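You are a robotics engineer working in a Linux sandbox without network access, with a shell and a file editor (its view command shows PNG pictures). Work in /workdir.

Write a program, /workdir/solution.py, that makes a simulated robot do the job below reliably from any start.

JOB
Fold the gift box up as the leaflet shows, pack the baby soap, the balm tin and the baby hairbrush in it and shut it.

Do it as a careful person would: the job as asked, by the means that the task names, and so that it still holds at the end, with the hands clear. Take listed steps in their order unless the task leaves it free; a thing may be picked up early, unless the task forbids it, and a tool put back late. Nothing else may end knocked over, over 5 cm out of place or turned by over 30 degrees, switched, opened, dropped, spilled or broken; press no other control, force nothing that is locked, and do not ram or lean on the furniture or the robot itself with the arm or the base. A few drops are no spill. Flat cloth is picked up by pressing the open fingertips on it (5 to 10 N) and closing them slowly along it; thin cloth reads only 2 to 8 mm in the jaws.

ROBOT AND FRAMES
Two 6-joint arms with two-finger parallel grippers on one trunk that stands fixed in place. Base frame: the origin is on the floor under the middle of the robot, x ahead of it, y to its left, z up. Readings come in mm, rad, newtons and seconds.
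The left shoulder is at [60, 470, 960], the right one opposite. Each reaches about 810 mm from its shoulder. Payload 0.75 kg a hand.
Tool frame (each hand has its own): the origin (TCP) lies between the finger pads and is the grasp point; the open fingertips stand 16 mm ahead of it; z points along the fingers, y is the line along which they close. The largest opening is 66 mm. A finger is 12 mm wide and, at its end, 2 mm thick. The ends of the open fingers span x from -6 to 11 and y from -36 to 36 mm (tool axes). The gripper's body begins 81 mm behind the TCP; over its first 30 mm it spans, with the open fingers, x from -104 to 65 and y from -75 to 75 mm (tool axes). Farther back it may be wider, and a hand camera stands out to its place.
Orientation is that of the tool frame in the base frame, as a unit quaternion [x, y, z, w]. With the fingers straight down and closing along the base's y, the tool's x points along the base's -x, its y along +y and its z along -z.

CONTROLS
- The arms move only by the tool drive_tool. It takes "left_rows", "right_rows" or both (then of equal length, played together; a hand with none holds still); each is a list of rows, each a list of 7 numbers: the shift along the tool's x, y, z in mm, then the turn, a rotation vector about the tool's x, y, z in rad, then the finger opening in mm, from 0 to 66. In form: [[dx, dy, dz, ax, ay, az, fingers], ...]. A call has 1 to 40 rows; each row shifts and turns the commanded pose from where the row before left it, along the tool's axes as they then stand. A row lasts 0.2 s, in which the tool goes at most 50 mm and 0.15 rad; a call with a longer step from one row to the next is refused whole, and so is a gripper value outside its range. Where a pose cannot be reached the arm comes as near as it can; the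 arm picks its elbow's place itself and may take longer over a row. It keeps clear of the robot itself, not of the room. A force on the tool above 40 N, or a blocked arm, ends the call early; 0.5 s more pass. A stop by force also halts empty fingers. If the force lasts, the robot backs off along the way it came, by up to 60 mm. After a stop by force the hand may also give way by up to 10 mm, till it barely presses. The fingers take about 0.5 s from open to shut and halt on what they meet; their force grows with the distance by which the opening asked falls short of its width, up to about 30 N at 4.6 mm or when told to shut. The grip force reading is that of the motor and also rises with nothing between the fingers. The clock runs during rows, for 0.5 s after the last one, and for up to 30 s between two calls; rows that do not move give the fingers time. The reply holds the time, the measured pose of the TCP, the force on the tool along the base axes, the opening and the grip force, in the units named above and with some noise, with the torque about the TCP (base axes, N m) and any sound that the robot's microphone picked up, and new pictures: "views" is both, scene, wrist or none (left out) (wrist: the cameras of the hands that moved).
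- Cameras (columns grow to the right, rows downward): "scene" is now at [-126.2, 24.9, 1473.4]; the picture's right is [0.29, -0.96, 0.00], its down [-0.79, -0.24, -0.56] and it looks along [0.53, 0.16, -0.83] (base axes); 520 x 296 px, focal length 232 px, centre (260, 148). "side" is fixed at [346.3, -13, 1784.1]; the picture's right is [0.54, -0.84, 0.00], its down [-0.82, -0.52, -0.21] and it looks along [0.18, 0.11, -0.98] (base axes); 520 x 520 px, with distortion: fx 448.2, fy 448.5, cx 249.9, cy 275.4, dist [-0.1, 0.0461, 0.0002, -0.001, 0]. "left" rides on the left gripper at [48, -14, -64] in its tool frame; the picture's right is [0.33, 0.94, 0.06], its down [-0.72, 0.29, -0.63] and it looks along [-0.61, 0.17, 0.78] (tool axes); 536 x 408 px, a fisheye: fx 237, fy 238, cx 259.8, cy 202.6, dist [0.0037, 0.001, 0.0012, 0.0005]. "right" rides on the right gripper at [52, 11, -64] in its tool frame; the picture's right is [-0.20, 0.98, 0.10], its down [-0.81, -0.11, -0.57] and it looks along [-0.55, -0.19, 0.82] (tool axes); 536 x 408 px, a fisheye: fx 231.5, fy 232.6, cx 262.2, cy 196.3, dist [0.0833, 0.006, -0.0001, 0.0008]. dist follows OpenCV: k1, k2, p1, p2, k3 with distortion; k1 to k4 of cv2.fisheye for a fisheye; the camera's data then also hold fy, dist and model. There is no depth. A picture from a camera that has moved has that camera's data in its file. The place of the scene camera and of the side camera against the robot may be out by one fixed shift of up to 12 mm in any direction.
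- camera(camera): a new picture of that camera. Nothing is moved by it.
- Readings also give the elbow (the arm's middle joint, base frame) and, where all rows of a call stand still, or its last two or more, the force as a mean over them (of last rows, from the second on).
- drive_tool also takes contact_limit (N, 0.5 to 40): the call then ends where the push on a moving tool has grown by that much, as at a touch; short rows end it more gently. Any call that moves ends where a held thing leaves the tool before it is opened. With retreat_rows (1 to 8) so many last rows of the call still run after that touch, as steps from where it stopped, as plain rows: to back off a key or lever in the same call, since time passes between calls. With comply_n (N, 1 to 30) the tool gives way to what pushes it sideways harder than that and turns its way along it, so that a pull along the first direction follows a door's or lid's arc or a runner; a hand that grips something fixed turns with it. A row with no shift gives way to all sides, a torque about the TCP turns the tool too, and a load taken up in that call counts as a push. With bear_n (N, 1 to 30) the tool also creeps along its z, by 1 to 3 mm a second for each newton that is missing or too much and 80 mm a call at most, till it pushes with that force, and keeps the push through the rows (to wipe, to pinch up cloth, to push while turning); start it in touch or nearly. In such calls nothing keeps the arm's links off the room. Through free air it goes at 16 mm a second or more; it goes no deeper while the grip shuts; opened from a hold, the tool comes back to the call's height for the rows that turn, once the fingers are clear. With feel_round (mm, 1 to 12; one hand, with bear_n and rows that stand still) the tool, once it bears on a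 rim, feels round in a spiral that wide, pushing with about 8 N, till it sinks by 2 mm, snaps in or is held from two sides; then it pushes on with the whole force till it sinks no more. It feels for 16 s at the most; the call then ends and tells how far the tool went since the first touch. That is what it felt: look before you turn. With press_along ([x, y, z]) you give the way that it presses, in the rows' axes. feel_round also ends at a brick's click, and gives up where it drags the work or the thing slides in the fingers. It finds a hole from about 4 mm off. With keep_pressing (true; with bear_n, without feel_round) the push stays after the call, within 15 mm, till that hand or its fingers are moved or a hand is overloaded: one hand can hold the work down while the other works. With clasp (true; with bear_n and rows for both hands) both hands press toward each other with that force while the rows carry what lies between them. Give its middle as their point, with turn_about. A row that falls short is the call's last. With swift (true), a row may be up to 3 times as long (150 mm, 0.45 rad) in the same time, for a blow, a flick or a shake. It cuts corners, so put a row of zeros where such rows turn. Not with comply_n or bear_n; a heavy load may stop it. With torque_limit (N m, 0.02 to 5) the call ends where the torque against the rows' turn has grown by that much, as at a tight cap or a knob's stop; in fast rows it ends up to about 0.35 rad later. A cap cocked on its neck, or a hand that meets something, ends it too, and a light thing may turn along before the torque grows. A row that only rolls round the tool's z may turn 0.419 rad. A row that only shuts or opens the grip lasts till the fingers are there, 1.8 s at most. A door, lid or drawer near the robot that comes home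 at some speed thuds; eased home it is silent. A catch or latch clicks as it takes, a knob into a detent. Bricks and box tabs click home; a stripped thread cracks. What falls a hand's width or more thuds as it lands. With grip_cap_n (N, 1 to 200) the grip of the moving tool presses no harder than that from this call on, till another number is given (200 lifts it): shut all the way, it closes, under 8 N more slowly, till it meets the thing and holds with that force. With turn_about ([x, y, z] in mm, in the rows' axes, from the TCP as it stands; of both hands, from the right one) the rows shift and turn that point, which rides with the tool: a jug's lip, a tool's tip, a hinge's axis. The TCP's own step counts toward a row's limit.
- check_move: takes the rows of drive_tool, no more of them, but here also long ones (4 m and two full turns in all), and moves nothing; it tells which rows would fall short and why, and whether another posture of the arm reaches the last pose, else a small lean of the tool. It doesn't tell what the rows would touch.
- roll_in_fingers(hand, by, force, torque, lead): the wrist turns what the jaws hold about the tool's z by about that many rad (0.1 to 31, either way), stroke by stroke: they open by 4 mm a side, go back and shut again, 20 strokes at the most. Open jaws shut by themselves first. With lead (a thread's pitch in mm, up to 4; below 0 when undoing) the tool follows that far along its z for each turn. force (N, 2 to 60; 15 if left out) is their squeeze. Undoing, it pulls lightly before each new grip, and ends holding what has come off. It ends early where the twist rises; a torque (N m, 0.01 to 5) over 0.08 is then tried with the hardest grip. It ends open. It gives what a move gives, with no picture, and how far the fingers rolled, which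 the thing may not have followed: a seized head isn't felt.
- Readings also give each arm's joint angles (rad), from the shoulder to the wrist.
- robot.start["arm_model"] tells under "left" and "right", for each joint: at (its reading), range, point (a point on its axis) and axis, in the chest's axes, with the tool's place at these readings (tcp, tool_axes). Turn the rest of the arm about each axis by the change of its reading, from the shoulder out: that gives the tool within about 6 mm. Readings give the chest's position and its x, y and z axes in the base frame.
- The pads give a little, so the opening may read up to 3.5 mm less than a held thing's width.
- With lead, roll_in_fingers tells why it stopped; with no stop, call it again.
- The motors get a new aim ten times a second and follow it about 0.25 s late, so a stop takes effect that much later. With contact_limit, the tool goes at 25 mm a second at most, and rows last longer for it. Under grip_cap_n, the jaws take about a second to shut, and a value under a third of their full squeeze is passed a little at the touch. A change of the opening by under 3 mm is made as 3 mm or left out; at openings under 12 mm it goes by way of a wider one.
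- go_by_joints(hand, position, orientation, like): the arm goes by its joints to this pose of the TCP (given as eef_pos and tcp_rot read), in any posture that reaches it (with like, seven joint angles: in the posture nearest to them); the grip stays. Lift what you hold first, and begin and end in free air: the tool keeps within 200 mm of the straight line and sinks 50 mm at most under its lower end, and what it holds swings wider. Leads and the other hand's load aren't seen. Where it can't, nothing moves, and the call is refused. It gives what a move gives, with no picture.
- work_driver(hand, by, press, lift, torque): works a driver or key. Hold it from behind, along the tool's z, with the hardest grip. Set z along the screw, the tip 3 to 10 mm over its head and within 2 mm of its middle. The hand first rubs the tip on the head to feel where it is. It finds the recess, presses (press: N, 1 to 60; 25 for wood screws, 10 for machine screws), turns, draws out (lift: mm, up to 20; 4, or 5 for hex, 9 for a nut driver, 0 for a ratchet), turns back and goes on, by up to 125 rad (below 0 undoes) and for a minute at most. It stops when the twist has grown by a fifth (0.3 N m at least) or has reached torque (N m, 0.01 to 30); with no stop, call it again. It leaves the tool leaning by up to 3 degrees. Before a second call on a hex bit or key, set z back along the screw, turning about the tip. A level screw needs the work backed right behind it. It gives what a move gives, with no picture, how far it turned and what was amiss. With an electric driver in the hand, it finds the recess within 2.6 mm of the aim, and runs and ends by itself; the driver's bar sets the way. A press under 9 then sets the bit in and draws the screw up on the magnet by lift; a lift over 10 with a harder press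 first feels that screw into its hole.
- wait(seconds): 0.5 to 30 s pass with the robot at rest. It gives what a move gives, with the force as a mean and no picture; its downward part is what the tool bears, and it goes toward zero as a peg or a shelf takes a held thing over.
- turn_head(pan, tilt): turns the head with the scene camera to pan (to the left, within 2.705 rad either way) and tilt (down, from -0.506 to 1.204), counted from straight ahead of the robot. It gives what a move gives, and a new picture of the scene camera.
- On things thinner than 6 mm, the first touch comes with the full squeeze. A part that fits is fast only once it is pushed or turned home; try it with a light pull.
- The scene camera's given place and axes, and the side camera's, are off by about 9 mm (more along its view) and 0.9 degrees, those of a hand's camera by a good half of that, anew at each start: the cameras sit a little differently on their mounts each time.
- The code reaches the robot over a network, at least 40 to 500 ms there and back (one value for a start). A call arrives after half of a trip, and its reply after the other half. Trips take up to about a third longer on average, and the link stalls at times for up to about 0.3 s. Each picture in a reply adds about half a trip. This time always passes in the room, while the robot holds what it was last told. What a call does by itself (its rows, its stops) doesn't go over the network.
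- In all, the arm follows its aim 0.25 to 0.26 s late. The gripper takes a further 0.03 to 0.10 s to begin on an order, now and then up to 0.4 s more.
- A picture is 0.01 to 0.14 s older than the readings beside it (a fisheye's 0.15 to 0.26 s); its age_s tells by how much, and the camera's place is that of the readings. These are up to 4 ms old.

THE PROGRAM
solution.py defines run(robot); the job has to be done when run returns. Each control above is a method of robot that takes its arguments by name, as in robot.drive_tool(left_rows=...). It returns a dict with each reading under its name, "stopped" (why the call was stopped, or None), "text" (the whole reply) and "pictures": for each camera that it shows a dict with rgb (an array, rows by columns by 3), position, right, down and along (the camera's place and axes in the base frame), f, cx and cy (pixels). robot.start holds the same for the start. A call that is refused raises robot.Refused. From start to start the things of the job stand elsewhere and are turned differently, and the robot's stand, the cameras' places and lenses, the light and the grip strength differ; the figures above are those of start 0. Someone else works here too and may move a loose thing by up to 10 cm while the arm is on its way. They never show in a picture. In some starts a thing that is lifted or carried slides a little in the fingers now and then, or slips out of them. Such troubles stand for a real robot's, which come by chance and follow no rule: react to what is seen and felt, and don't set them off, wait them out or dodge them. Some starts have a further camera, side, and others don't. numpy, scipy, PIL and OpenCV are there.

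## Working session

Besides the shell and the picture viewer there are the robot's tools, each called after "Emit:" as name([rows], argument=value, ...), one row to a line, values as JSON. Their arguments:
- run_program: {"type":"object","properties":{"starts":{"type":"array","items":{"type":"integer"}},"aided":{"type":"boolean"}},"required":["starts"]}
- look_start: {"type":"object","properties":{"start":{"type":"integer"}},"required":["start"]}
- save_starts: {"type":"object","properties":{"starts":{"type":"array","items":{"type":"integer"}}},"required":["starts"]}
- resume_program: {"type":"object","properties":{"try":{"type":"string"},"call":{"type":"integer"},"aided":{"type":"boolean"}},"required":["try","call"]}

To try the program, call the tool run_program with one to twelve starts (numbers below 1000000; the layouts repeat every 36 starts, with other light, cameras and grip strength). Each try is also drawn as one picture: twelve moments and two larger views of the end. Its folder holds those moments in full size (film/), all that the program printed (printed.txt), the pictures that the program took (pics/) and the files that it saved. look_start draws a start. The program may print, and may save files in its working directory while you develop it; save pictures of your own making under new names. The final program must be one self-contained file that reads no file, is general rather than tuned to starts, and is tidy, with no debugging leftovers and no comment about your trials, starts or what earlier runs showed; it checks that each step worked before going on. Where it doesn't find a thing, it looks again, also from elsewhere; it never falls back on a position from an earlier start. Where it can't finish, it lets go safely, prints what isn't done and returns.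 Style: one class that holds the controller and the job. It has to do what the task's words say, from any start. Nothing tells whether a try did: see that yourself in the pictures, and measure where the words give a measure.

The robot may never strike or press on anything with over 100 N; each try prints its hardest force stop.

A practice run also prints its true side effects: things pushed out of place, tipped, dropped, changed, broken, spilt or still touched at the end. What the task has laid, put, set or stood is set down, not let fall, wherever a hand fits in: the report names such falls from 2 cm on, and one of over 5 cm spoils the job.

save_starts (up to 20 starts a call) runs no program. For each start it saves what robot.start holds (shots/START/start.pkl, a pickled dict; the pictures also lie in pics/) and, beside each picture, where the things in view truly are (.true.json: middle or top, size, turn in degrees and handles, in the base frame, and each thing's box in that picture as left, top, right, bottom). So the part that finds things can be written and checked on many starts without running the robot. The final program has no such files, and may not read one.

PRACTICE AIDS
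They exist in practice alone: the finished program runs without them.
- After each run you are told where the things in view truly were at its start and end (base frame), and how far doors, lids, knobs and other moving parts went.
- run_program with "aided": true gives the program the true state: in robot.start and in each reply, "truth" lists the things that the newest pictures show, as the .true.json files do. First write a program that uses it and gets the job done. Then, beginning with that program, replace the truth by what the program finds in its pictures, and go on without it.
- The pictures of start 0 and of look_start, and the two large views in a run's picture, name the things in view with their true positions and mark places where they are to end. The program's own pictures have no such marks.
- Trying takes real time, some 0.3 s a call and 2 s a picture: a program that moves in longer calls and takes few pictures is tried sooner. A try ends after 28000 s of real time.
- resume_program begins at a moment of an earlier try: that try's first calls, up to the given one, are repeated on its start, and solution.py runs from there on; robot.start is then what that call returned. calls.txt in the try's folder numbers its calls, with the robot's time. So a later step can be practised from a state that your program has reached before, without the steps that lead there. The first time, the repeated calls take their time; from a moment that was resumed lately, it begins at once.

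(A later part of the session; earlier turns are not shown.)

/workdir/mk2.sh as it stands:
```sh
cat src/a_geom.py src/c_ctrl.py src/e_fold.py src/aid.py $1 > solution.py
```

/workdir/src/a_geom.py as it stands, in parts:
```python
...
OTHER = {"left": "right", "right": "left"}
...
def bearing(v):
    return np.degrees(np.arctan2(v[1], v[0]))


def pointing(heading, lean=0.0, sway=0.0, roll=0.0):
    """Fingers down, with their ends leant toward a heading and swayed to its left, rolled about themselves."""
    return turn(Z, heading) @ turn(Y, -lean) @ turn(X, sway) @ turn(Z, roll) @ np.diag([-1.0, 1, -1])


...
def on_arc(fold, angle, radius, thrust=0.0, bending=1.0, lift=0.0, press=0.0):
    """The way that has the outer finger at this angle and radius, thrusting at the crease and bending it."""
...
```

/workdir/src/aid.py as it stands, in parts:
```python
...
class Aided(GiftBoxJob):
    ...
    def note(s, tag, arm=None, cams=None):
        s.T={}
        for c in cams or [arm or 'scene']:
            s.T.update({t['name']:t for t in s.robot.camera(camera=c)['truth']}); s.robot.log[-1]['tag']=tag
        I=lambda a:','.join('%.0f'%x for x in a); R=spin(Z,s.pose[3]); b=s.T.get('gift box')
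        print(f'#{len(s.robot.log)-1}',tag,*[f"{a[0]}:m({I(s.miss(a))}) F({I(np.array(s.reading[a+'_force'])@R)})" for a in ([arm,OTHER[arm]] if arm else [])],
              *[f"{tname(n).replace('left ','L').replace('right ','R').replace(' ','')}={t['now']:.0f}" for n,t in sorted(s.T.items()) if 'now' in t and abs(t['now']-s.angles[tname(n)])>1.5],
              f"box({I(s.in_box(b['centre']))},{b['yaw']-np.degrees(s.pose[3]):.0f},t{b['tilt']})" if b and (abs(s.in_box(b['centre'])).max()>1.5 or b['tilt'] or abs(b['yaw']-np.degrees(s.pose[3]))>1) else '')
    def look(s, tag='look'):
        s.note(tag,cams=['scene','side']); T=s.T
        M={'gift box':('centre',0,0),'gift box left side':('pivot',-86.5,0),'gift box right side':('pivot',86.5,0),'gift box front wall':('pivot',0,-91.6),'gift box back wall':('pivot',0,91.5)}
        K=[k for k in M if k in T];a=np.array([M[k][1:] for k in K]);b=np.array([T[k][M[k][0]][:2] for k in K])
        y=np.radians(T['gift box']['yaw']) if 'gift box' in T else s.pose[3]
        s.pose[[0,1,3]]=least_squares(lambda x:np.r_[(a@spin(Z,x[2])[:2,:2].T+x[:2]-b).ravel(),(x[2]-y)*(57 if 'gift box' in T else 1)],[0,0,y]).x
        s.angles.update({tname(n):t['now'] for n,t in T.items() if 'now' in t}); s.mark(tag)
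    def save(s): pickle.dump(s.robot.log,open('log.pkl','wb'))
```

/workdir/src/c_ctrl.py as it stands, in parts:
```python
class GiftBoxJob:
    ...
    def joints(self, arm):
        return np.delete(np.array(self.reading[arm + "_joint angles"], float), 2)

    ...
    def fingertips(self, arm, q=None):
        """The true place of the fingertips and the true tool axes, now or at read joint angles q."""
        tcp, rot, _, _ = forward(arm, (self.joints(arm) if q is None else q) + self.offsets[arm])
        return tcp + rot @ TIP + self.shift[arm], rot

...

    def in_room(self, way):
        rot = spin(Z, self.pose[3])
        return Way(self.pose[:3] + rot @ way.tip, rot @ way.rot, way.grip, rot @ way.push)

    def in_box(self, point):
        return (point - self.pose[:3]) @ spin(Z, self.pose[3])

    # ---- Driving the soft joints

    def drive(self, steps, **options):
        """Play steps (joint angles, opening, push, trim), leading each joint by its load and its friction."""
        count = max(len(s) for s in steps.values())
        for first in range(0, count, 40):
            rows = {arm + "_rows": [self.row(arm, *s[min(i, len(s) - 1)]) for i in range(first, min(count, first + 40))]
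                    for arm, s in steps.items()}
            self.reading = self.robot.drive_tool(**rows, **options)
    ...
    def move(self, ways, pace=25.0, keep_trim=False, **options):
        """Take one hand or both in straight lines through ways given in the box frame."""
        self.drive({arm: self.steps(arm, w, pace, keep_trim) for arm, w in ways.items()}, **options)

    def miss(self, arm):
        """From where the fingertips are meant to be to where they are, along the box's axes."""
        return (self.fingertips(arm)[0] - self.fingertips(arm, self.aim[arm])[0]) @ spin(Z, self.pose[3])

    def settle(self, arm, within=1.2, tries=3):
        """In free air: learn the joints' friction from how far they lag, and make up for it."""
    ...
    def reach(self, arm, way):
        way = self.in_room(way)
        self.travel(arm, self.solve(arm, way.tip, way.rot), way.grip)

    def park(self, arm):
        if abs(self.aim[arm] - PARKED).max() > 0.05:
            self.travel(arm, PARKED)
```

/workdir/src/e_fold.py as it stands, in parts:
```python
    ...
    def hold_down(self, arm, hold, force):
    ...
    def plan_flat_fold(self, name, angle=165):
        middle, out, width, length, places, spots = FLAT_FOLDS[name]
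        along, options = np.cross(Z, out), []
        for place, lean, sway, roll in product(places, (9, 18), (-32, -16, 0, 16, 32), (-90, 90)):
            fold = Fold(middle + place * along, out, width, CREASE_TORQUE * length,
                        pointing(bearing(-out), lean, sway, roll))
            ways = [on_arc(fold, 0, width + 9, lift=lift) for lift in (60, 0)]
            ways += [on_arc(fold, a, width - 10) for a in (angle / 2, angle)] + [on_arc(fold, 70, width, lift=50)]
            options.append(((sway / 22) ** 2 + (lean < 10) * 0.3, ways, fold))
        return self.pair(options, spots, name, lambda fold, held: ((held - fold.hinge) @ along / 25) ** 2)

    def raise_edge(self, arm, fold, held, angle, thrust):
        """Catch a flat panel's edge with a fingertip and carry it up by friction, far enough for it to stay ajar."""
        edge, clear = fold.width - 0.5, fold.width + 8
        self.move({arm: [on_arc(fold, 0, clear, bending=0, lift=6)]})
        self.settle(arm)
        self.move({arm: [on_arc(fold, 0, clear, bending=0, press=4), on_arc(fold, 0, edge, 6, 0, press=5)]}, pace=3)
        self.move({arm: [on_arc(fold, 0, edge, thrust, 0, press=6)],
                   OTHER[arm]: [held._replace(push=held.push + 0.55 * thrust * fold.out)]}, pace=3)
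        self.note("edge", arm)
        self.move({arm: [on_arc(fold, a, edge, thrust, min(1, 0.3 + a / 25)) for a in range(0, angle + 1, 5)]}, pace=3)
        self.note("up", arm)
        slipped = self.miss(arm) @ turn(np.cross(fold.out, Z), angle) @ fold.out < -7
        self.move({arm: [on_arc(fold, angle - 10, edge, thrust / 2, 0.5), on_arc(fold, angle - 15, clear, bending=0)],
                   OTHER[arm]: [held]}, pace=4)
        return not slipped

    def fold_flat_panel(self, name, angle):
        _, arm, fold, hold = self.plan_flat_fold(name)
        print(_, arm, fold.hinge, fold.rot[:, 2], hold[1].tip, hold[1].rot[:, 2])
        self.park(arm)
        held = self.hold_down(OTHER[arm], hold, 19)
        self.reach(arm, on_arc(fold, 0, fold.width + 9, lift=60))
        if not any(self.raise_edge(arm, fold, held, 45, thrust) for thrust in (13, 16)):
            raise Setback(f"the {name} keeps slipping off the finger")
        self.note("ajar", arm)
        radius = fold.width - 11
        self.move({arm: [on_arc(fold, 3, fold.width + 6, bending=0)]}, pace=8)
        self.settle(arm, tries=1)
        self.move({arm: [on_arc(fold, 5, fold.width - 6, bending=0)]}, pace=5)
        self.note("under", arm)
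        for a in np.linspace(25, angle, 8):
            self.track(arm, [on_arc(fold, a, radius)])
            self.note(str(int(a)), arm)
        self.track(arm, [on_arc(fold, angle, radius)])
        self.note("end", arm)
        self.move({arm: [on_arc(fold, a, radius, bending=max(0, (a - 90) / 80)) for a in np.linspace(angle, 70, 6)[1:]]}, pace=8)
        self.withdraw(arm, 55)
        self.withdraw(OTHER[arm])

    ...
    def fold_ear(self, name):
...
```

Emit:
run_program(starts=[32], aided=true)

```text
start 32: the program crashed; ended at 112 s after 67 calls; force stops 0; side effects: gift box is still touched; picture: runs/020_start32/film.png
truly, at the start (base frame, mm): gift box middle [457.0, 95.0, 740.0], turned 14.0 degrees; baby soap middle [346.0, -157.0, 750.0], turned 79.0 degrees; gift box inside top [457.0, 97.0, 741.0], turned 14.0 degrees; balm tin middle [319.0, -75.0, 748.0], turned 162.0 degrees; baby hairbrush middle [639.0, -236.0, 748.0], turned 158.0 degrees; gift box left side middle [349.0, 68.0, 740.0], turned to 0.0 degrees (shut 90.0, open 0.0); gift box left back ear middle [322.0, 181.0, 740.0], turned to 0.0 degrees (shut 90.0, open 0.0); gift box left front ear middle [378.0, -46.0, 740.0], turned to -0.0 degrees (shut 90.0, open 0.0); gift box inner wall middle [498.0, -72.0, 740.0], turned to 0.0 degrees (shut 90.0, open 0.0); gift box back wall middle [429.0, 208.0, 740.0], turned to -0.0 degrees (shut 90.0, open 0.0); gift box front wall middle [485.0, -18.0, 740.0], turned to -0.0 degrees (shut 90.0, open 0.0); gift box wall top middle [492.0, -45.0, 740.0], turned to -0.0 degrees (shut 90.0, open 0.0); gift box right side middle [565.0, 122.0, 740.0], turned to 0.0 degrees (shut 90.0, open 0.0); gift box left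 lid wing middle [304.0, 294.0, 740.0], turned to 0.0 degrees (shut 90.0, open 0.0); gift box lid middle [402.0, 315.0, 740.0], turned to 0.0 degrees (shut 90.0, open 0.0); gift box right back ear middle [537.0, 234.0, 740.0], turned to 0.0 degrees (shut 90.0, open 0.0)
truly, at the end (base frame, mm): gift box middle [459.0, 97.0, 740.0], turned 17.0 degrees; baby soap middle [346.0, -157.0, 750.0], turned 79.0 degrees; gift box inside top [459.0, 98.0, 741.0], turned 17.0 degrees; balm tin middle [319.0, -75.0, 748.0], turned 162.0 degrees; baby hairbrush middle [639.0, -236.0, 748.0], turned 158.0 degrees; gift box left side middle [353.0, 65.0, 740.0], turned to 0.0 degrees (shut 90.0, open 0.0); gift box right side middle [546.0, 123.0, 764.0], turned to 79.7 degrees (shut 90.0, open 0.0); gift box left front ear middle [387.0, -48.0, 740.0], turned to 0.0 degrees (shut 90.0, open 0.0); gift box back wall middle [426.0, 208.0, 740.0], turned to 0.0 degrees (shut 90.0, open 0.0); gift box front wall middle [493.0, -15.0, 740.0], turned to 0.0 degrees (shut 90.0, open 0.0); gift box right back ear middle [513.0, 234.0, 764.0], turned to -1.3 degrees (shut 90.0, open 0.0); gift box right front ear middle [581.0, 11.0, 764.0], turned to -1.3 degrees (shut 90.0, open 0.0); gift box wall top middle [501.0, -41.0, 740.0], turned to -0.0 degrees (shut 90.0, open 0.0); gift box left back ear middle [319.0, 175.0, 740.0], turned to 0.0 degrees (shut 90.0, open 0.0); gift box inner wall middle [509.0, -68.0, 740.0], turned to -0.0 degrees (shut 90.0, open 0.0); gift box lid middle [393.0, 314.0, 740.0], turned to -0.0 degrees (shut 90.0, open 0.0)
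truly, parts that move: gift box left side turns from 90 (shut) to 0 (open) degrees: 0 at the start, 0 to 0 on the way, 0 at the end; gift box left back ear turns from 90 (shut) to 0 (open) degrees: 0 at the start, 0 to 0 on the way, 0 at the end; gift box left front ear turns from 90 (shut) to 0 (open) degrees: -0 at the start, -0 to -0 on the way, 0 at the end; gift box inner wall turns from 90 (shut) to 0 (open) degrees: 0 at the start, 0 to 0 on the way, -0 at the end; gift box back wall turns from 90 (shut) to 0 (open) degrees: -0 at the start, -0 to -0 on the way, 0 at the end; gift box front wall turns from 90 (shut) to 0 (open) degrees: -0 at the start, -0 to -0 on the way, 0 at the end; gift box wall top turns from 90 (shut) to 0 (open) degrees: -0 at the start, -0 to -0 on the way, -0 at the end; gift box right side turns from 90 (shut) to 0 (open) degrees: 0 at the start, 0 to 140.1 on the way, 79.7 at the end
5.256523078291875 left [86.5 35.   0. ] [-0.13 -0.53 -0.84] [-50.     0.     3.92] [ 0.36  0.35 -0.87]
#12 edge l:m(-2,1,-0) F(16,0,4) r:m(-2,-2,-2) F(-14,-8,26) 
#14 up l:m(2,8,-5) F(15,-2,1) r:m(-4,1,-2) F(-14,-7,26) Rside=37 box(-0,3,0,1,t0)
#16 ajar l:m(-0,1,0) F(-3,2,0) r:m(-2,1,-1) F(-4,-4,23) Rside=15 box(-0,3,0,1,t0)
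#20 under l:m(2,4,-3) F(6,-3,-2) r:m(-3,2,-1) F(-3,-3,23) Rside=12 box(-0,3,0,1,t0)
#22 25 l:m(4,3,-1) F(7,-3,-5) r:m(-3,2,-1) F(-4,-3,25) Rside=32 box(-0,3,0,1,t0)
#24 42 l:m(4,4,-0) F(8,0,-3) r:m(-3,2,-1) F(-5,-4,24) Rside=46 box(-0,3,0,1,t0)
#26 60 l:m(3,3,1) F(8,-1,-2) r:m(-3,2,-1) F(-2,-4,24) Rside=63 box(-0,3,0,1,t0)
#28 78 l:m(-3,-1,-1) F(7,1,-1) r:m(-3,2,-1) F(-3,-2,24) Rside=82 box(-0,3,0,1,t0)
#30 96 l:m(-4,-1,-2) F(7,-0,1) r:m(-3,2,-1) F(-2,-2,23) Rside=103 box(-0,3,0,1,t0)
#32 114 l:m(-4,-1,-4) F(7,-2,-1) r:m(-3,2,-1) F(-2,-3,24) Rside=121 box(-0,3,0,1,t0)
#34 132 l:m(-0,-1,-0) F(7,-2,-2) r:m(-3,2,-1) F(-3,-3,24) Rside=132 box(-0,3,0,1,t0)
#36 150 l:m(5,-2,5) F(5,-1,8) r:m(-3,2,-1) F(-3,-2,23) Rbackear=-7 Rfrontear=-7 Rside=138 box(-0,3,0,1,t0)
#38 end l:m(4,-2,5) F(5,-2,6) r:m(-3,2,-1) F(-4,-3,25) Rbackear=-11 Rfrontear=-11 Rside=140 box(-0,3,0,1,t0)
#43 s1 Rside=80 box(-0,3,0,1,t0)
== mark s1 43
5.332512967469188 right [-86.5 -35.    0. ] [ 0.3   0.28 -0.91] [20.    0.    2.75] [-0.22 -0.43 -0.88]
#55 edge r:m(1,-3,-1) F(-15,-4,12) l:m(1,1,-1) F(4,4,24) 
#57 up r:m(32,-32,-2) F(-0,-1,-2) l:m(2,1,-1) F(4,5,28) 
#64 edge r:m(1,-3,-1) F(-18,-2,10) l:m(2,0,-1) F(6,5,24) 
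#66 up r:m(36,-39,-3) F(-1,-1,-0) l:m(2,-1,-0) F(5,3,22) box(3,-2,0,2,t0)
Traceback (most recent call last):
  File "solution.py", line 593, in run
    j.fold_flat_panel('left side',150); j.look('s2')
    ~~~~~~~~~~~~~~~~~^^^^^^^^^^^^^^^^^
  File "solution.py", line 494, in fold_flat_panel
    raise Setback(f"the {name} keeps slipping off the finger")
<run_path>.Setback: the left side keeps slipping off the finger
```

```bash
cd /workdir && cat > x.py <<'EOF'
def run(robot):
    j=Aided(robot,('020','s1'))
    try:
        _, arm, fold, hold = j.plan_flat_fold('left side')
        j.park(arm); held=j.hold_down(OTHER[arm], hold, 19)
        j.reach(arm, on_arc(fold, 0, fold.width + 9, lift=60)); self=j; thrust=14
        edge, clear = fold.width - 0.5, fold.width + 8
        self.move({arm: [on_arc(fold, 0, clear, bending=0, lift=6)]})
        self.settle(arm)
        self.move({arm: [on_arc(fold, 0, clear, bending=0, press=4), on_arc(fold, 0, edge, 6, 0, press=5)]}, pace=3)
        self.move({arm: [on_arc(fold, 0, edge, thrust, 0, press=6)], OTHER[arm]: [held._replace(push=held.push + 0.55 * thrust * fold.out)]}, pace=3)
        print(fold.rot, j.joints(arm))
        for a in (0,2,4,6,8,10,13,16,20,25):
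            self.move({arm: [on_arc(fold, a, edge, thrust, min(1, 0.3 + a / 25))]*3}, pace=3); j.note(str(a),arm); print('   ',j.miss(arm),1000*(j.aim[arm]-j.joints(arm)),j.sense[arm],j.reading[arm+'_grip_width'])
    finally: j.save()
EOF
sh mk2.sh x.py; head -3 runs/020*/calls.txt | cut -c1-200; sed -n 42,45p runs/020*/calls.txt | cut -c1-100
```

```text
1 3.1 s drive_tool
2 5.8 s drive_tool
3 10.6 s drive_tool
42 64.1 s camera
43 64.6 s camera
44 69.8 s drive_tool
45 72.7 s drive_tool
```

Emit:
resume_program(try="020_start32", call=43, aided=true)

```text
start 32: the program crashed; ended at 65 s after 0 calls; force stops 0; side effects: none; picture: runs/021_start32/film.png
truly, at the start (base frame, mm): gift box middle [457.0, 95.0, 740.0], turned 14.0 degrees; baby soap middle [346.0, -157.0, 750.0], turned 79.0 degrees; gift box inside top [457.0, 97.0, 741.0], turned 14.0 degrees; balm tin middle [319.0, -75.0, 748.0], turned 162.0 degrees; baby hairbrush middle [639.0, -236.0, 748.0], turned 158.0 degrees; gift box left side middle [349.0, 68.0, 740.0], turned to 0.0 degrees (shut 90.0, open 0.0); gift box left back ear middle [322.0, 181.0, 740.0], turned to 0.0 degrees (shut 90.0, open 0.0); gift box left front ear middle [378.0, -46.0, 740.0], turned to -0.0 degrees (shut 90.0, open 0.0); gift box inner wall middle [498.0, -72.0, 740.0], turned to 0.0 degrees (shut 90.0, open 0.0); gift box back wall middle [429.0, 208.0, 740.0], turned to -0.0 degrees (shut 90.0, open 0.0); gift box front wall middle [485.0, -18.0, 740.0], turned to -0.0 degrees (shut 90.0, open 0.0); gift box wall top middle [492.0, -45.0, 740.0], turned to -0.0 degrees (shut 90.0, open 0.0); gift box right side middle [565.0, 122.0, 740.0], turned to 0.0 degrees (shut 90.0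, open 0.0); gift box left lid wing middle [304.0, 294.0, 740.0], turned to 0.0 degrees (shut 90.0, open 0.0); gift box lid middle [402.0, 315.0, 740.0], turned to 0.0 degrees (shut 90.0, open 0.0); gift box right back ear middle [537.0, 234.0, 740.0], turned to 0.0 degrees (shut 90.0, open 0.0)
truly, at the end (base frame, mm): gift box middle [456.0, 98.0, 740.0], turned 15.0 degrees; baby soap middle [346.0, -157.0, 750.0], turned 79.0 degrees; gift box inside top [455.0, 100.0, 741.0], turned 15.0 degrees; balm tin middle [319.0, -75.0, 748.0], turned 162.0 degrees; baby hairbrush middle [639.0, -236.0, 748.0], turned 158.0 degrees; gift box right side middle [543.0, 122.0, 764.0], turned to 79.8 degrees (shut 90.0, open 0.0); gift box left side middle [349.0, 69.0, 740.0], turned to 0.0 degrees (shut 90.0, open 0.0); gift box right back ear middle [513.0, 234.0, 764.0], turned to -1.3 degrees (shut 90.0, open 0.0); gift box front wall middle [486.0, -14.0, 740.0], turned to 0.0 degrees (shut 90.0, open 0.0); gift box left front ear middle [380.0, -44.0, 740.0], turned to 0.0 degrees (shut 90.0, open 0.0); gift box left back ear middle [318.0, 181.0, 740.0], turned to 0.0 degrees (shut 90.0, open 0.0); gift box back wall middle [425.0, 211.0, 740.0], turned to 0.0 degrees (shut 90.0, open 0.0); gift box wall top middle [494.0, -41.0, 740.0], turned to -0.0 degrees (shut 90.0, open 0.0); gift box right front ear middle [575.0, 9.0, 764.0], turned to -1.3 degrees (shut 90.0, open 0.0); gift box inner wall middle [501.0, -67.0, 740.0], turned to -0.0 degrees (shut 90.0, open 0.0); gift box right lid wing middle [493.0, 348.0, 740.0], turned to 0.0 degrees (shut 90.0, open 0.0)
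truly, parts that move: gift box left side turns from 90 (shut) to 0 (open) degrees: 0 at the start, 0 to 0 on the way, 0 at the end; gift box left back ear turns from 90 (shut) to 0 (open) degrees: 0 at the start, 0 to 0 on the way, 0 at the end; gift box left front ear turns from 90 (shut) to 0 (open) degrees: -0 at the start, -0 to -0 on the way, 0 at the end; gift box inner wall turns from 90 (shut) to 0 (open) degrees: 0 at the start, 0 to 0 on the way, -0 at the end; gift box back wall turns from 90 (shut) to 0 (open) degrees: -0 at the start, -0 to -0 on the way, 0 at the end; gift box front wall turns from 90 (shut) to 0 (open) degrees: -0 at the start, -0 to -0 on the way, 0 at the end; gift box wall top turns from 90 (shut) to 0 (open) degrees: -0 at the start, -0 to -0 on the way, -0 at the end; gift box right side turns from 90 (shut) to 0 (open) degrees: 0 at the start, 0 to 140.1 on the way, 79.8 at the end
Traceback (most recent call last):
  File "solution.py", line 589, in run
    j=Aided(robot,('020','s1'))
  File "solution.py", line 563, in __init__
    s.__dict__.update(eval([e for e in L if e['tag']==resume[1] and 'state' in e][-1]['state'],{**globals(),'array':np.array}))
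                      ~~~~^^^^^^^^^^^^^^^^^^^^^^^^^^^^^^^^^^^^^^^^^^^^^^^^^^^^^^^^^^^^^^^^^^^^^^^^^^^^^^^^^^^^^^^^^^^^^^^^^^^^
  File "<string>", line 7, in <module>
NameError: name 'float64' is not defined. Did you mean: 'float'?
```

```bash
cd /workdir && sed -i "s/{\*\*globals(),'array':np.array}/{**globals(),'array':lambda a,shape=None,dtype=None:np.array(a,dtype).reshape(shape or np.shape(a)),'float64':float,'uint8':np.uint8,'inf':np.inf}/" src/aid.py && sh mk2.sh x.py
```

```text
(no output)
```

Emit:
resume_program(try="020_start32", call=43, aided=true)

```text
start 32: the program ran to its end; ended at 110 s after 31 calls; force stops 0; side effects: gift box is still touched; gift box left side is still touched; picture: runs/022_start32/film.png
truly, at the start (base frame, mm): gift box middle [457.0, 95.0, 740.0], turned 14.0 degrees; baby soap middle [346.0, -157.0, 750.0], turned 79.0 degrees; gift box inside top [457.0, 97.0, 741.0], turned 14.0 degrees; balm tin middle [319.0, -75.0, 748.0], turned 162.0 degrees; baby hairbrush middle [639.0, -236.0, 748.0], turned 158.0 degrees; gift box left side middle [349.0, 68.0, 740.0], turned to 0.0 degrees (shut 90.0, open 0.0); gift box left back ear middle [322.0, 181.0, 740.0], turned to 0.0 degrees (shut 90.0, open 0.0); gift box left front ear middle [378.0, -46.0, 740.0], turned to -0.0 degrees (shut 90.0, open 0.0); gift box inner wall middle [498.0, -72.0, 740.0], turned to 0.0 degrees (shut 90.0, open 0.0); gift box back wall middle [429.0, 208.0, 740.0], turned to -0.0 degrees (shut 90.0, open 0.0); gift box front wall middle [485.0, -18.0, 740.0], turned to -0.0 degrees (shut 90.0, open 0.0); gift box wall top middle [492.0, -45.0, 740.0], turned to -0.0 degrees (shut 90.0, open 0.0); gift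 box right side middle [565.0, 122.0, 740.0], turned to 0.0 degrees (shut 90.0, open 0.0); gift box left lid wing middle [304.0, 294.0, 740.0], turned to 0.0 degrees (shut 90.0, open 0.0); gift box lid middle [402.0, 315.0, 740.0], turned to 0.0 degrees (shut 90.0, open 0.0); gift box right back ear middle [537.0, 234.0, 740.0], turned to 0.0 degrees (shut 90.0, open 0.0)
truly, at the end (base frame, mm): gift box middle [459.0, 98.0, 740.0], turned 16.0 degrees; baby soap middle [346.0, -157.0, 750.0], turned 79.0 degrees; gift box inside top [458.0, 99.0, 741.0], turned 16.0 degrees; balm tin middle [319.0, -75.0, 748.0], turned 162.0 degrees; baby hairbrush middle [639.0, -236.0, 748.0], turned 158.0 degrees; gift box left side middle [353.0, 67.0, 745.0], turned to 12.0 degrees (shut 90.0, open 0.0); gift box right side middle [546.0, 123.0, 764.0], turned to 79.7 degrees (shut 90.0, open 0.0); gift box left front ear middle [385.0, -46.0, 745.0], turned to 0.0 degrees (shut 90.0, open 0.0); gift box back wall middle [427.0, 209.0, 740.0], turned to 0.0 degrees (shut 90.0, open 0.0); gift box front wall middle [491.0, -14.0, 740.0], turned to 0.0 degrees (shut 90.0, open 0.0); gift box right back ear middle [515.0, 234.0, 764.0], turned to -1.3 degrees (shut 90.0, open 0.0); gift box right front ear middle [579.0, 10.0, 764.0], turned to -1.3 degrees (shut 90.0, open 0.0); gift box wall top middle [499.0, -41.0, 740.0], turned to -0.0 degrees (shut 90.0, open 0.0); gift box left back ear middle [321.0, 178.0, 745.0], turned to 0.0 degrees (shut 90.0, open 0.0); gift box inner wall middle [506.0, -67.0, 740.0], turned to -0.0 degrees (shut 90.0, open 0.0); gift box lid middle [396.0, 316.0, 740.0], turned to -0.0 degrees (shut 90.0, open 0.0)
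truly, parts that move: gift box left side turns from 90 (shut) to 0 (open) degrees: 0 at the start, 0 to 12 on the way, 12 at the end; gift box left back ear turns from 90 (shut) to 0 (open) degrees: 0 at the start, 0 to 0 on the way, 0 at the end; gift box left front ear turns from 90 (shut) to 0 (open) degrees: -0 at the start, -0 to -0 on the way, 0 at the end; gift box inner wall turns from 90 (shut) to 0 (open) degrees: 0 at the start, 0 to 0 on the way, -0 at the end; gift box back wall turns from 90 (shut) to 0 (open) degrees: -0 at the start, -0 to -0 on the way, 0 at the end; gift box front wall turns from 90 (shut) to 0 (open) degrees: -0 at the start, -0 to -0 on the way, 0 at the end; gift box wall top turns from 90 (shut) to 0 (open) degrees: -0 at the start, -0 to -0 on the way, -0 at the end; gift box right side turns from 90 (shut) to 0 (open) degrees: 0 at the start, 0 to 79.8 on the way, 79.7 at the end
[[ 0.09 -0.95  0.3 ]
 [-0.96  0.    0.28]
 [-0.26 -0.31 -0.91]] [ 1.09  0.8   1.43 -0.11  0.44 -0.74]
#13 0 r:m(2,-3,-0) F(-17,-7,2) l:m(1,1,-1) F(4,7,23) 
    [ 1.74 -3.2  -0.24] [  8.89  -1.72   6.98 -17.61 -16.6    6.78] [-1.  1. -1.  1.  1. -1.] 36.5
#15 2 r:m(2,-4,-2) F(-14,-2,-2) l:m(1,1,-1) F(6,6,21) 
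    [ 2.07 -4.07 -2.06] [  8.85  -5.25   7.19  -9.18 -15.29  -2.74] [-1.   -1.   -0.86  1.    1.   -1.  ] 36.7
#17 4 r:m(2,-4,-4) F(-13,-2,-3) l:m(1,1,-1) F(7,4,22) 
    [ 2.16 -3.7  -3.6 ] [ 8.72 -8.66  7.14 -9.67 -9.84 -3.42] [-1.   -1.   -0.89  1.    1.   -1.  ] 36.5
#19 6 r:m(2,-4,-5) F(-12,0,-2) l:m(1,1,-1) F(6,3,21) 
    [ 2.02 -3.7  -5.29] [  8.5  -11.94   6.82  -9.08  -6.27  -4.25] [-1. -1. -1.  1.  1. -1.] 36.5
#21 8 r:m(2,-3,-6) F(-12,1,-3) l:m(1,1,-1) F(6,5,21) box(2,-1,0,-0,t0)
    [ 2.11 -3.38 -5.82] [  8.19 -13.07   6.25  -8.41  -2.58  -5.22] [-1. -1. -1.  1.  1. -1.] 36.5
#23 10 r:m(2,-3,-7) F(-13,-0,-3) l:m(1,1,-1) F(7,4,22) Lside=2 box(2,-1,0,-0,t0)
    [ 1.57 -3.09 -6.53] [  7.8  -14.07   5.42 -11.67  -0.78  -0.35] [-1. -1. -1.  1.  1. -1.] 36.5
#25 13 r:m(2,-4,-6) F(-12,1,-3) l:m(2,1,-1) F(7,2,20) Lside=5 box(2,-1,0,1,t0)
    [ 2.23 -4.47 -6.14] [  9.05 -13.29   6.68  -5.42  -6.86  -9.3 ] [-1. -1. -1.  1.  1. -1.] 36.2
#27 16 r:m(2,-5,-7) F(-12,1,-4) l:m(2,1,-1) F(8,3,21) Lside=8 box(3,-1,0,1,t0)
    [ 1.81 -4.61 -7.12] [  8.11 -14.17   4.35  -2.02  -3.72 -10.55] [-1. -1. -1.  1.  1. -1.] 36.2
#29 20 r:m(2,-6,-7) F(-12,-0,-4) l:m(2,0,-0) F(8,2,20) Lside=12 box(3,-1,0,1,t0)
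    [ 1.86 -5.67 -6.59] [  9.56 -11.78   2.36  -2.94  -6.2   -8.01] [-1. -1. -1.  1.  1. -1.] 36.2
#31 25 r:m(0,-6,-11) F(-13,1,-4) l:m(2,0,-0) F(8,2,21) Lside=12 box(3,-1,0,1,t0)
    [  0.08  -5.53 -10.56] [  7.18 -16.59  -4.06  -2.04   4.91 -11.99] [-1. -1. -1.  1.  1. -1.] 36.2
```

```bash
cd /workdir && cat > x.py <<'EOF'
def run(robot):
    j=Aided(robot,('020','s1'))
    try:
        _, arm, fold, hold = j.plan_flat_fold('left side')
        fold=fold._replace(rot=pointing(0,8,16,-90))
        j.park(arm); held=j.hold_down(OTHER[arm], hold, 19)
        j.reach(arm, on_arc(fold, 0, fold.width + 9, lift=60)); self=j
        edge, clear = fold.width - 0.5, fold.width + 8
        for thrust in (6,8,10,12,14):
            self.move({arm: [on_arc(fold, 0, clear, bending=0, lift=6)]})
            self.settle(arm)
            self.move({arm: [on_arc(fold, 0, clear, bending=0, press=4), on_arc(fold, 0, edge, 6, 0, press=5)]}, pace=3)
            self.move({arm: [on_arc(fold, 0, edge, thrust+4, 0, press=12)]*2, OTHER[arm]: [held._replace(push=held.push + 0.55 * thrust * fold.out)]}, pace=3)
            self.move({arm: [on_arc(fold, 0, edge, thrust, 0, press=p) for p in (9,6,4,2,0)]}, pace=3)
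            for a in (10,20,30,40):
                self.move({arm: [on_arc(fold, b, edge, thrust, min(1, 0.3 + b / 25)) for b in (a-5,a)]}, pace=2); j.note(f'{thrust} {a}',arm)
                ok=j.T['gift box left side']['now']>2
                if a>10 and not ok: break
            if ok: break
            self.move({arm: [on_arc(fold, 20, clear, bending=0)]},pace=8)
    finally: j.save()
EOF
sh mk2.sh x.py
```

```text
(no output)
```

Emit:
resume_program(try="020_start32", call=43, aided=true)

```text
start 32: the program ran to its end; ended at 135 s after 43 calls; force stops 0; side effects: gift box is still touched; picture: runs/023_start32/film.png
truly, at the start (base frame, mm): gift box middle [457.0, 95.0, 740.0], turned 14.0 degrees; baby soap middle [346.0, -157.0, 750.0], turned 79.0 degrees; gift box inside top [457.0, 97.0, 741.0], turned 14.0 degrees; balm tin middle [319.0, -75.0, 748.0], turned 162.0 degrees; baby hairbrush middle [639.0, -236.0, 748.0], turned 158.0 degrees; gift box left side middle [349.0, 68.0, 740.0], turned to 0.0 degrees (shut 90.0, open 0.0); gift box left back ear middle [322.0, 181.0, 740.0], turned to 0.0 degrees (shut 90.0, open 0.0); gift box left front ear middle [378.0, -46.0, 740.0], turned to -0.0 degrees (shut 90.0, open 0.0); gift box inner wall middle [498.0, -72.0, 740.0], turned to 0.0 degrees (shut 90.0, open 0.0); gift box back wall middle [429.0, 208.0, 740.0], turned to -0.0 degrees (shut 90.0, open 0.0); gift box front wall middle [485.0, -18.0, 740.0], turned to -0.0 degrees (shut 90.0, open 0.0); gift box wall top middle [492.0, -45.0, 740.0], turned to -0.0 degrees (shut 90.0, open 0.0); gift box right side middle [565.0, 122.0, 740.0], turned to 0.0 degrees (shut 90.0, open 0.0); gift box left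 lid wing middle [304.0, 294.0, 740.0], turned to 0.0 degrees (shut 90.0, open 0.0); gift box lid middle [402.0, 315.0, 740.0], turned to 0.0 degrees (shut 90.0, open 0.0); gift box right back ear middle [537.0, 234.0, 740.0], turned to 0.0 degrees (shut 90.0, open 0.0)
truly, at the end (base frame, mm): gift box middle [459.0, 97.0, 740.0], turned 16.0 degrees; baby soap middle [346.0, -157.0, 750.0], turned 79.0 degrees; gift box inside top [458.0, 99.0, 741.0], turned 16.0 degrees; balm tin middle [319.0, -75.0, 748.0], turned 162.0 degrees; baby hairbrush middle [639.0, -236.0, 748.0], turned 158.0 degrees; gift box right side middle [546.0, 122.0, 764.0], turned to 79.7 degrees (shut 90.0, open 0.0); gift box left front ear middle [383.0, -46.0, 742.0], turned to 0.0 degrees (shut 90.0, open 0.0); gift box left side middle [352.0, 67.0, 742.0], turned to 5.8 degrees (shut 90.0, open 0.0); gift box front wall middle [490.0, -15.0, 740.0], turned to 0.0 degrees (shut 90.0, open 0.0); gift box back wall middle [427.0, 209.0, 740.0], turned to 0.0 degrees (shut 90.0, open 0.0); gift box wall top middle [497.0, -41.0, 740.0], turned to -0.0 degrees (shut 90.0, open 0.0); gift box right back ear middle [516.0, 233.0, 764.0], turned to -1.3 degrees (shut 90.0, open 0.0); gift box right front ear middle [578.0, 9.0, 764.0], turned to -1.3 degrees (shut 90.0, open 0.0); gift box inner wall middle [505.0, -68.0, 740.0], turned to -0.0 degrees (shut 90.0, open 0.0); gift box left back ear middle [321.0, 179.0, 742.0], turned to 0.0 degrees (shut 90.0, open 0.0); gift box lid middle [397.0, 316.0, 740.0], turned to -0.0 degrees (shut 90.0, open 0.0)
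truly, parts that move: gift box left side turns from 90 (shut) to 0 (open) degrees: 0 at the start, 0 to 19 on the way, 5.8 at the end; gift box left back ear turns from 90 (shut) to 0 (open) degrees: 0 at the start, 0 to 0 on the way, 0 at the end; gift box left front ear turns from 90 (shut) to 0 (open) degrees: -0 at the start, -0 to -0 on the way, 0 at the end; gift box inner wall turns from 90 (shut) to 0 (open) degrees: 0 at the start, 0 to 0 on the way, -0 at the end; gift box back wall turns from 90 (shut) to 0 (open) degrees: -0 at the start, -0 to -0 on the way, 0 at the end; gift box front wall turns from 90 (shut) to 0 (open) degrees: -0 at the start, -0 to -0 on the way, 0 at the end; gift box wall top turns from 90 (shut) to 0 (open) degrees: -0 at the start, -0 to -0 on the way, -0 at the end; gift box right side turns from 90 (shut) to 0 (open) degrees: 0 at the start, 0 to 79.8 on the way, 79.7 at the end
#15 6 10 r:m(0,-0,-3) F(-6,-0,-3) l:m(2,0,-1) F(-1,5,26) Lside=6 
#17 6 20 r:m(27,-17,8) F(1,0,-1) l:m(2,0,-1) F(0,6,25) 
#25 8 10 r:m(1,-1,-5) F(-11,-1,-3) l:m(2,0,-1) F(2,5,22) Lside=5 
#27 8 20 r:m(-1,-2,-7) F(-9,-1,-6) l:m(2,0,-1) F(2,4,22) Lside=12 
#29 8 30 r:m(32,-23,7) F(0,-1,-1) l:m(2,0,-1) F(2,4,23) 
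#37 10 10 r:m(2,-1,-3) F(-11,-1,-4) l:m(2,-0,-1) F(5,5,27) Lside=6 
#39 10 20 r:m(-0,-1,-6) F(-11,0,-5) l:m(2,-0,-1) F(5,4,26) Lside=13 box(2,-1,0,-0,t0)
#41 10 30 r:m(-1,-3,-9) F(-10,1,-5) l:m(3,-1,-1) F(5,2,24) Lside=19 box(3,-2,0,1,t0)
#43 10 40 r:m(37,-33,2) F(0,-0,-1) l:m(3,-1,-1) F(5,4,27) Lside=6 box(3,-2,0,1,t0)
```

```bash
cd /workdir && python3 - <<'EOF'
s=open('/workdir/src/e_fold.py').read()
s=s.replace("for thrust in (13, 16)","for thrust in (14, 16)")
s=s.replace("for place, lean, sway, roll in product(places, (9, 18), (-32","for place, sway, roll in product(places, (-32").replace("bearing(-out), lean, sway","bearing(-out), 8, sway").replace(" + (lean < 10) * 0.3","")
s=s.replace("[on_arc(fold, 0, edge, thrust, 0, press=6)],","[on_arc(fold, 0, edge, thrust + 3, 0, press=12)] * 2,")
s=s.replace("""        self.move({arm: [on_arc(fold, a, edge, thrust, min(1, 0.3 + a / 25)) for a in range(0, angle + 1, 5)]}, pace=3)
""","""        self.move({arm: [on_arc(fold, 0, edge, thrust, 0, press=press) for press in (9, 6, 4, 2, 0)]
                   + [on_arc(fold, a, edge, thrust, np.interp(a, (0, 18, 45), (0.35, 1.6, 1.2)))
                      for a in range(0, angle + 1, 5)]}, pace=2.2)
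""")
open('/workdir/src/e_fold.py','w').write(s)
EOF
cat > x.py <<'EOF'
def run(robot):
    j=Aided(robot,('020','s1'))
    try:
        j.fold_flat_panel('left side',150); j.look('s2')
        for n in ('left front ear','right front ear','left back ear','right back ear'):
            j.fold_ear(n); j.look(n)
    finally: j.save()
EOF
sh mk2.sh x.py
```

```text
(no output)
```

Emit:
resume_program(try="020_start32", call=43, aided=true)

```text
start 32: the program crashed; ended at 116 s after 24 calls; force stops 0; side effects: gift box is still touched; picture: runs/024_start32/film.png
truly, at the start (base frame, mm): gift box middle [457.0, 95.0, 740.0], turned 14.0 degrees; baby soap middle [346.0, -157.0, 750.0], turned 79.0 degrees; gift box inside top [457.0, 97.0, 741.0], turned 14.0 degrees; balm tin middle [319.0, -75.0, 748.0], turned 162.0 degrees; baby hairbrush middle [639.0, -236.0, 748.0], turned 158.0 degrees; gift box left side middle [349.0, 68.0, 740.0], turned to 0.0 degrees (shut 90.0, open 0.0); gift box left back ear middle [322.0, 181.0, 740.0], turned to 0.0 degrees (shut 90.0, open 0.0); gift box left front ear middle [378.0, -46.0, 740.0], turned to -0.0 degrees (shut 90.0, open 0.0); gift box inner wall middle [498.0, -72.0, 740.0], turned to 0.0 degrees (shut 90.0, open 0.0); gift box back wall middle [429.0, 208.0, 740.0], turned to -0.0 degrees (shut 90.0, open 0.0); gift box front wall middle [485.0, -18.0, 740.0], turned to -0.0 degrees (shut 90.0, open 0.0); gift box wall top middle [492.0, -45.0, 740.0], turned to -0.0 degrees (shut 90.0, open 0.0); gift box right side middle [565.0, 122.0, 740.0], turned to 0.0 degrees (shut 90.0, open 0.0); gift box left lid wing middle [304.0, 294.0, 740.0], turned to 0.0 degrees (shut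 90.0, open 0.0); gift box lid middle [402.0, 315.0, 740.0], turned to 0.0 degrees (shut 90.0, open 0.0); gift box right back ear middle [537.0, 234.0, 740.0], turned to 0.0 degrees (shut 90.0, open 0.0)
truly, at the end (base frame, mm): gift box middle [460.0, 98.0, 740.0], turned 18.0 degrees; baby soap middle [346.0, -157.0, 750.0], turned 79.0 degrees; gift box inside top [460.0, 100.0, 741.0], turned 18.0 degrees; balm tin middle [319.0, -75.0, 748.0], turned 162.0 degrees; baby hairbrush middle [639.0, -236.0, 748.0], turned 158.0 degrees; gift box right side middle [547.0, 126.0, 764.0], turned to 79.6 degrees (shut 90.0, open 0.0); gift box left front ear middle [391.0, -48.0, 743.0], turned to 0.0 degrees (shut 90.0, open 0.0); gift box left side middle [355.0, 64.0, 743.0], turned to 7.7 degrees (shut 90.0, open 0.0); gift box right front ear middle [584.0, 15.0, 764.0], turned to -1.2 degrees (shut 90.0, open 0.0); gift box front wall middle [496.0, -13.0, 740.0], turned to 0.1 degrees (shut 90.0, open 0.0); gift box wall top middle [505.0, -39.0, 740.0], turned to -0.0 degrees (shut 90.0, open 0.0); gift box inner wall middle [513.0, -65.0, 740.0], turned to -0.0 degrees (shut 90.0, open 0.0); gift box right back ear middle [512.0, 236.0, 764.0], turned to -1.3 degrees (shut 90.0, open 0.0); gift box back wall middle [425.0, 209.0, 740.0], turned to 0.0 degrees (shut 90.0, open 0.0); gift box left back ear middle [319.0, 174.0, 743.0], turned to 0.1 degrees (shut 90.0, open 0.0); gift box lid middle [390.0, 314.0, 740.0], turned to -0.0 degrees (shut 90.0, open 0.0)
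truly, parts that move: gift box left side turns from 90 (shut) to 0 (open) degrees: 0 at the start, 0 to 23.7 on the way, 7.7 at the end; gift box left back ear turns from 90 (shut) to 0 (open) degrees: 0 at the start, 0 to 0.1 on the way, 0.1 at the end; gift box left front ear turns from 90 (shut) to 0 (open) degrees: -0 at the start, -0 to -0 on the way, 0 at the end; gift box inner wall turns from 90 (shut) to 0 (open) degrees: 0 at the start, 0 to 0 on the way, -0 at the end; gift box back wall turns from 90 (shut) to 0 (open) degrees: -0 at the start, -0 to -0 on the way, 0 at the end; gift box front wall turns from 90 (shut) to 0 (open) degrees: -0 at the start, -0 to 0.1 on the way, 0.1 at the end; gift box wall top turns from 90 (shut) to 0 (open) degrees: -0 at the start, -0 to -0 on the way, -0 at the end; gift box right side turns from 90 (shut) to 0 (open) degrees: 0 at the start, 0 to 79.8 on the way, 79.6 at the end
4.813874362478878 right [-86.5 -70.    0. ] [ 0.12  0.53 -0.84] [ 50.   -35.     2.67] [ 0.14 -0.21 -0.97]
#11 edge r:m(2,-2,-0) F(-25,-4,19) l:m(0,1,0) F(8,1,25) 
#13 up r:m(36,-32,1) F(-1,-2,-2) l:m(2,2,-0) F(8,-0,22) box(4,-1,0,2,t0)
#21 edge r:m(7,-5,0) F(-18,1,13) l:m(2,2,-0) F(9,2,22) box(4,-1,0,2,t0)
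#23 up r:m(-3,-7,-15) F(-15,1,-1) l:m(2,2,-0) F(10,1,22) Lside=24 box(4,-2,0,3,t0)
Traceback (most recent call last):
  File "solution.py", line 593, in run
    j.fold_flat_panel('left side',150); j.look('s2')
    ~~~~~~~~~~~~~~~~~^^^^^^^^^^^^^^^^^
  File "solution.py", line 496, in fold_flat_panel
    raise Setback(f"the {name} keeps slipping off the finger")
<run_path>.Setback: the left side keeps slipping off the finger
```

```bash
cd /workdir && python3 - <<'EOF'
s=open('/workdir/src/e_fold.py').read()
a=s.index("    def raise_edge");b=s.index("    def fold_flat_panel")
s=s[:a]+'''    def raise_edge(self, arm, fold, held, goal, thrust):
        """Catch a flat panel's edge with a fingertip and carry it up by friction; gives the angle reached."""
        edge, clear = fold.width - 0.5, fold.width + 8
        self.move({arm: [on_arc(fold, 0, clear, bending=0, lift=6)]})
        self.settle(arm)
        self.move({arm: [on_arc(fold, 0, clear, bending=0, press=4), on_arc(fold, 0, edge, 6, 0, press=5)]}, pace=3)
        self.move({arm: [on_arc(fold, 0, edge, thrust, 0, press=press) for press in (7, 11, 11, 7, 4)],
                   OTHER[arm]: [held._replace(push=held.push + 0.6 * thrust * fold.out)]}, pace=3)
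        self.note("edge", arm)
        caught, angle, effort = self.tip_in_box(arm), 0.0, 0.0
        for _ in range(14):
            drift = self.tip_in_box(arm) - on_arc(fold, angle, edge).tip
            ways = [on_arc(fold, a, edge, thrust, np.interp(a, (0, 18, 45), (0.35, 1.5, 1.1)) + effort)
                    for a in angle + np.array([3, 6, 9])]
            self.move({arm: [way._replace(tip=way.tip + drift) for way in ways]}, pace=4)
            lever = self.tip_in_box(arm) - caught + edge * fold.out
            self.note(f"{angle:.0f} {effort:.1f} {np.linalg.norm(lever):.0f}", arm)
            if np.hypot(lever @ fold.out, lever[2]) < edge - 9 or np.linalg.norm(self.miss(arm)) > 16:
                break
            gain = np.degrees(np.arctan2(lever[2], lever @ fold.out)) - angle
            angle, effort = angle + gain, effort + np.clip((7 - gain) / 20, -0.3, 0.3)
            if angle > goal:
                break
        self.move({arm: [on_arc(fold, max(angle - 5, 12), edge, bending=0), on_arc(fold, max(angle - 10, 12), clear, bending=0)],
                   OTHER[arm]: [held]}, pace=5)
        return angle

'''+s[b:]
s=s.replace("self.raise_edge(arm, fold, held, 45, thrust) for thrust in (14, 16)","self.raise_edge(arm, fold, held, 38, thrust) > 28 for thrust in (12, 14)")
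s=s.replace("@ along / 25","@ along / 18").replace("            self.note(str(int(a)), arm)\n","").replace('        self.note("under", arm)\n','')
open('/workdir/src/e_fold.py','w').write(s)
s=open('/workdir/src/c_ctrl.py').read()
s=s.replace("    # ---- Driving","    def tip_in_box(self, arm):\n        return self.in_box(self.fingertips(arm)[0])\n\n    # ---- Driving")
open('/workdir/src/c_ctrl.py','w').write(s)
EOF
sh mk2.sh x.py
```

```text
(no output)
```

Emit:
resume_program(try="020_start32", call=43, aided=true)

```text
start 32: the program crashed; ended at 171 s after 65 calls; force stops 0; side effects: none; picture: runs/025_start32/film.png
truly, at the start (base frame, mm): gift box middle [457.0, 95.0, 740.0], turned 14.0 degrees; baby soap middle [346.0, -157.0, 750.0], turned 79.0 degrees; gift box inside top [457.0, 97.0, 741.0], turned 14.0 degrees; balm tin middle [319.0, -75.0, 748.0], turned 162.0 degrees; baby hairbrush middle [639.0, -236.0, 748.0], turned 158.0 degrees; gift box left side middle [349.0, 68.0, 740.0], turned to 0.0 degrees (shut 90.0, open 0.0); gift box left back ear middle [322.0, 181.0, 740.0], turned to 0.0 degrees (shut 90.0, open 0.0); gift box left front ear middle [378.0, -46.0, 740.0], turned to -0.0 degrees (shut 90.0, open 0.0); gift box inner wall middle [498.0, -72.0, 740.0], turned to 0.0 degrees (shut 90.0, open 0.0); gift box back wall middle [429.0, 208.0, 740.0], turned to -0.0 degrees (shut 90.0, open 0.0); gift box front wall middle [485.0, -18.0, 740.0], turned to -0.0 degrees (shut 90.0, open 0.0); gift box wall top middle [492.0, -45.0, 740.0], turned to -0.0 degrees (shut 90.0, open 0.0); gift box right side middle [565.0, 122.0, 740.0], turned to 0.0 degrees (shut 90.0, open 0.0); gift box left lid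 wing middle [304.0, 294.0, 740.0], turned to 0.0 degrees (shut 90.0, open 0.0); gift box lid middle [402.0, 315.0, 740.0], turned to 0.0 degrees (shut 90.0, open 0.0); gift box right back ear middle [537.0, 234.0, 740.0], turned to 0.0 degrees (shut 90.0, open 0.0)
truly, at the end (base frame, mm): gift box middle [462.0, 104.0, 740.0], turned 16.0 degrees; baby soap middle [346.0, -157.0, 750.0], turned 79.0 degrees; gift box inside top [462.0, 106.0, 741.0], turned 16.0 degrees; balm tin middle [319.0, -75.0, 748.0], turned 162.0 degrees; baby hairbrush middle [639.0, -236.0, 748.0], turned 158.0 degrees; gift box left front ear middle [419.0, 1.0, 774.0], turned to 92.9 degrees (shut 90.0, open 0.0); gift box back wall middle [429.0, 216.0, 740.0], turned to 0.1 degrees (shut 90.0, open 0.0); gift box right side middle [550.0, 130.0, 764.0], turned to 79.7 degrees (shut 90.0, open 0.0); gift box left side middle [369.0, 77.0, 762.0], turned to 65.0 degrees (shut 90.0, open 0.0); gift box right back ear middle [517.0, 241.0, 764.0], turned to -1.3 degrees (shut 90.0, open 0.0); gift box front wall middle [495.0, -7.0, 740.0], turned to 0.1 degrees (shut 90.0, open 0.0); gift box wall top middle [503.0, -34.0, 740.0], turned to 0.0 degrees (shut 90.0, open 0.0); gift box left back ear middle [333.0, 186.0, 760.0], turned to -9.9 degrees (shut 90.0, open 0.0); gift box inner wall middle [511.0, -60.0, 740.0], turned to 0.0 degrees (shut 90.0, open 0.0); gift box right front ear middle [583.0, 17.0, 764.0], turned to -1.2 degrees (shut 90.0, open 0.0); gift box lid middle [398.0, 322.0, 740.0], turned to -0.1 degrees (shut 90.0, open 0.0)
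truly, parts that move: gift box left side turns from 90 (shut) to 0 (open) degrees: 0 at the start, 0 to 148.1 on the way, 65 at the end; gift box left back ear turns from 90 (shut) to 0 (open) degrees: 0 at the start, -31.6 to 0 on the way, -9.9 at the end; gift box left front ear turns from 90 (shut) to 0 (open) degrees: -0 at the start, -31.7 to 172 on the way, 92.9 at the end; gift box inner wall turns from 90 (shut) to 0 (open) degrees: 0 at the start, 0 to 0 on the way, 0 at the end; gift box back wall turns from 90 (shut) to 0 (open) degrees: -0 at the start, -0 to 0.1 on the way, 0.1 at the end; gift box front wall turns from 90 (shut) to 0 (open) degrees: -0 at the start, -0 to 0.1 on the way, 0.1 at the end; gift box wall top turns from 90 (shut) to 0 (open) degrees: -0 at the start, -0 to -0 on the way, 0 at the end; gift box right side turns from 90 (shut) to 0 (open) degrees: 0 at the start, 0 to 79.8 on the way, 79.7 at the end
6.634738560009742 right [-86.5 -70.    0. ] [ 0.12  0.53 -0.84] [ 50.   -35.     2.67] [ 0.14 -0.21 -0.97]
#13 edge r:m(1,-1,1) F(-16,-2,9) l:m(-0,2,0) F(6,2,25) 
#15 0 0.0 49 r:m(-0,-1,-3) F(-14,1,-2) l:m(1,2,0) F(7,2,29) Lside=6 
#17 5 0.1 49 r:m(-1,0,-3) F(-13,-0,-5) l:m(1,2,0) F(8,2,28) Lside=11 
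#19 10 0.2 49 r:m(-1,0,-1) F(-14,-1,-2) l:m(1,2,0) F(7,2,24) Lside=19 
#21 18 0.2 49 r:m(-1,-0,-4) F(-15,-2,-3) l:m(1,2,0) F(9,0,21) Lside=22 
#23 22 0.3 48 r:m(-1,-1,-2) F(-17,-3,-0) l:m(1,2,0) F(8,-1,21) Lside=28 
#25 28 0.3 49 r:m(4,0,5) F(-12,-0,4) l:m(1,2,0) F(8,-2,23) Lside=50 
#27 ajar r:m(1,-1,0) F(3,1,-2) l:m(1,2,0) F(-1,4,26) Lside=22 
#40 end r:m(-1,-2,-2) F(-15,-7,14) l:m(1,2,-1) F(-1,2,23) Lbackear=-32 Lfrontear=-32 Lside=148 
#45 s2 Lbackear=-16 Lfrontear=-16 Lside=82 
== mark s2 45
0.5876365702479338 right [ 0.18  0.18 -0.97] [ 0.  50.   1.5] [ 0.  0. -1.]
#60 ear r:m(-21,32,1) F(-0,-1,2) l:m(5,5,0) F(-1,4,25) Lbackear=-7 Lfrontear=172 Lside=57 box(6,4,0,0,t0)
#65 left front ear Lbackear=-10 Lfrontear=93 Lside=65 box(6,4,0,0,t0)
== mark left front ear 65
Traceback (most recent call last):
  File "solution.py", line 605, in run
    j.fold_ear(n); j.look(n)
    ~~~~~~~~~~^^^
  File "solution.py", line 541, in fold_ear
    _, arm, ways, hold = self.plan_ear(name)
    ^^^^^^^^^^^^^^^^^^
ValueError: not enough values to unpack (expected 4, got 1)
```

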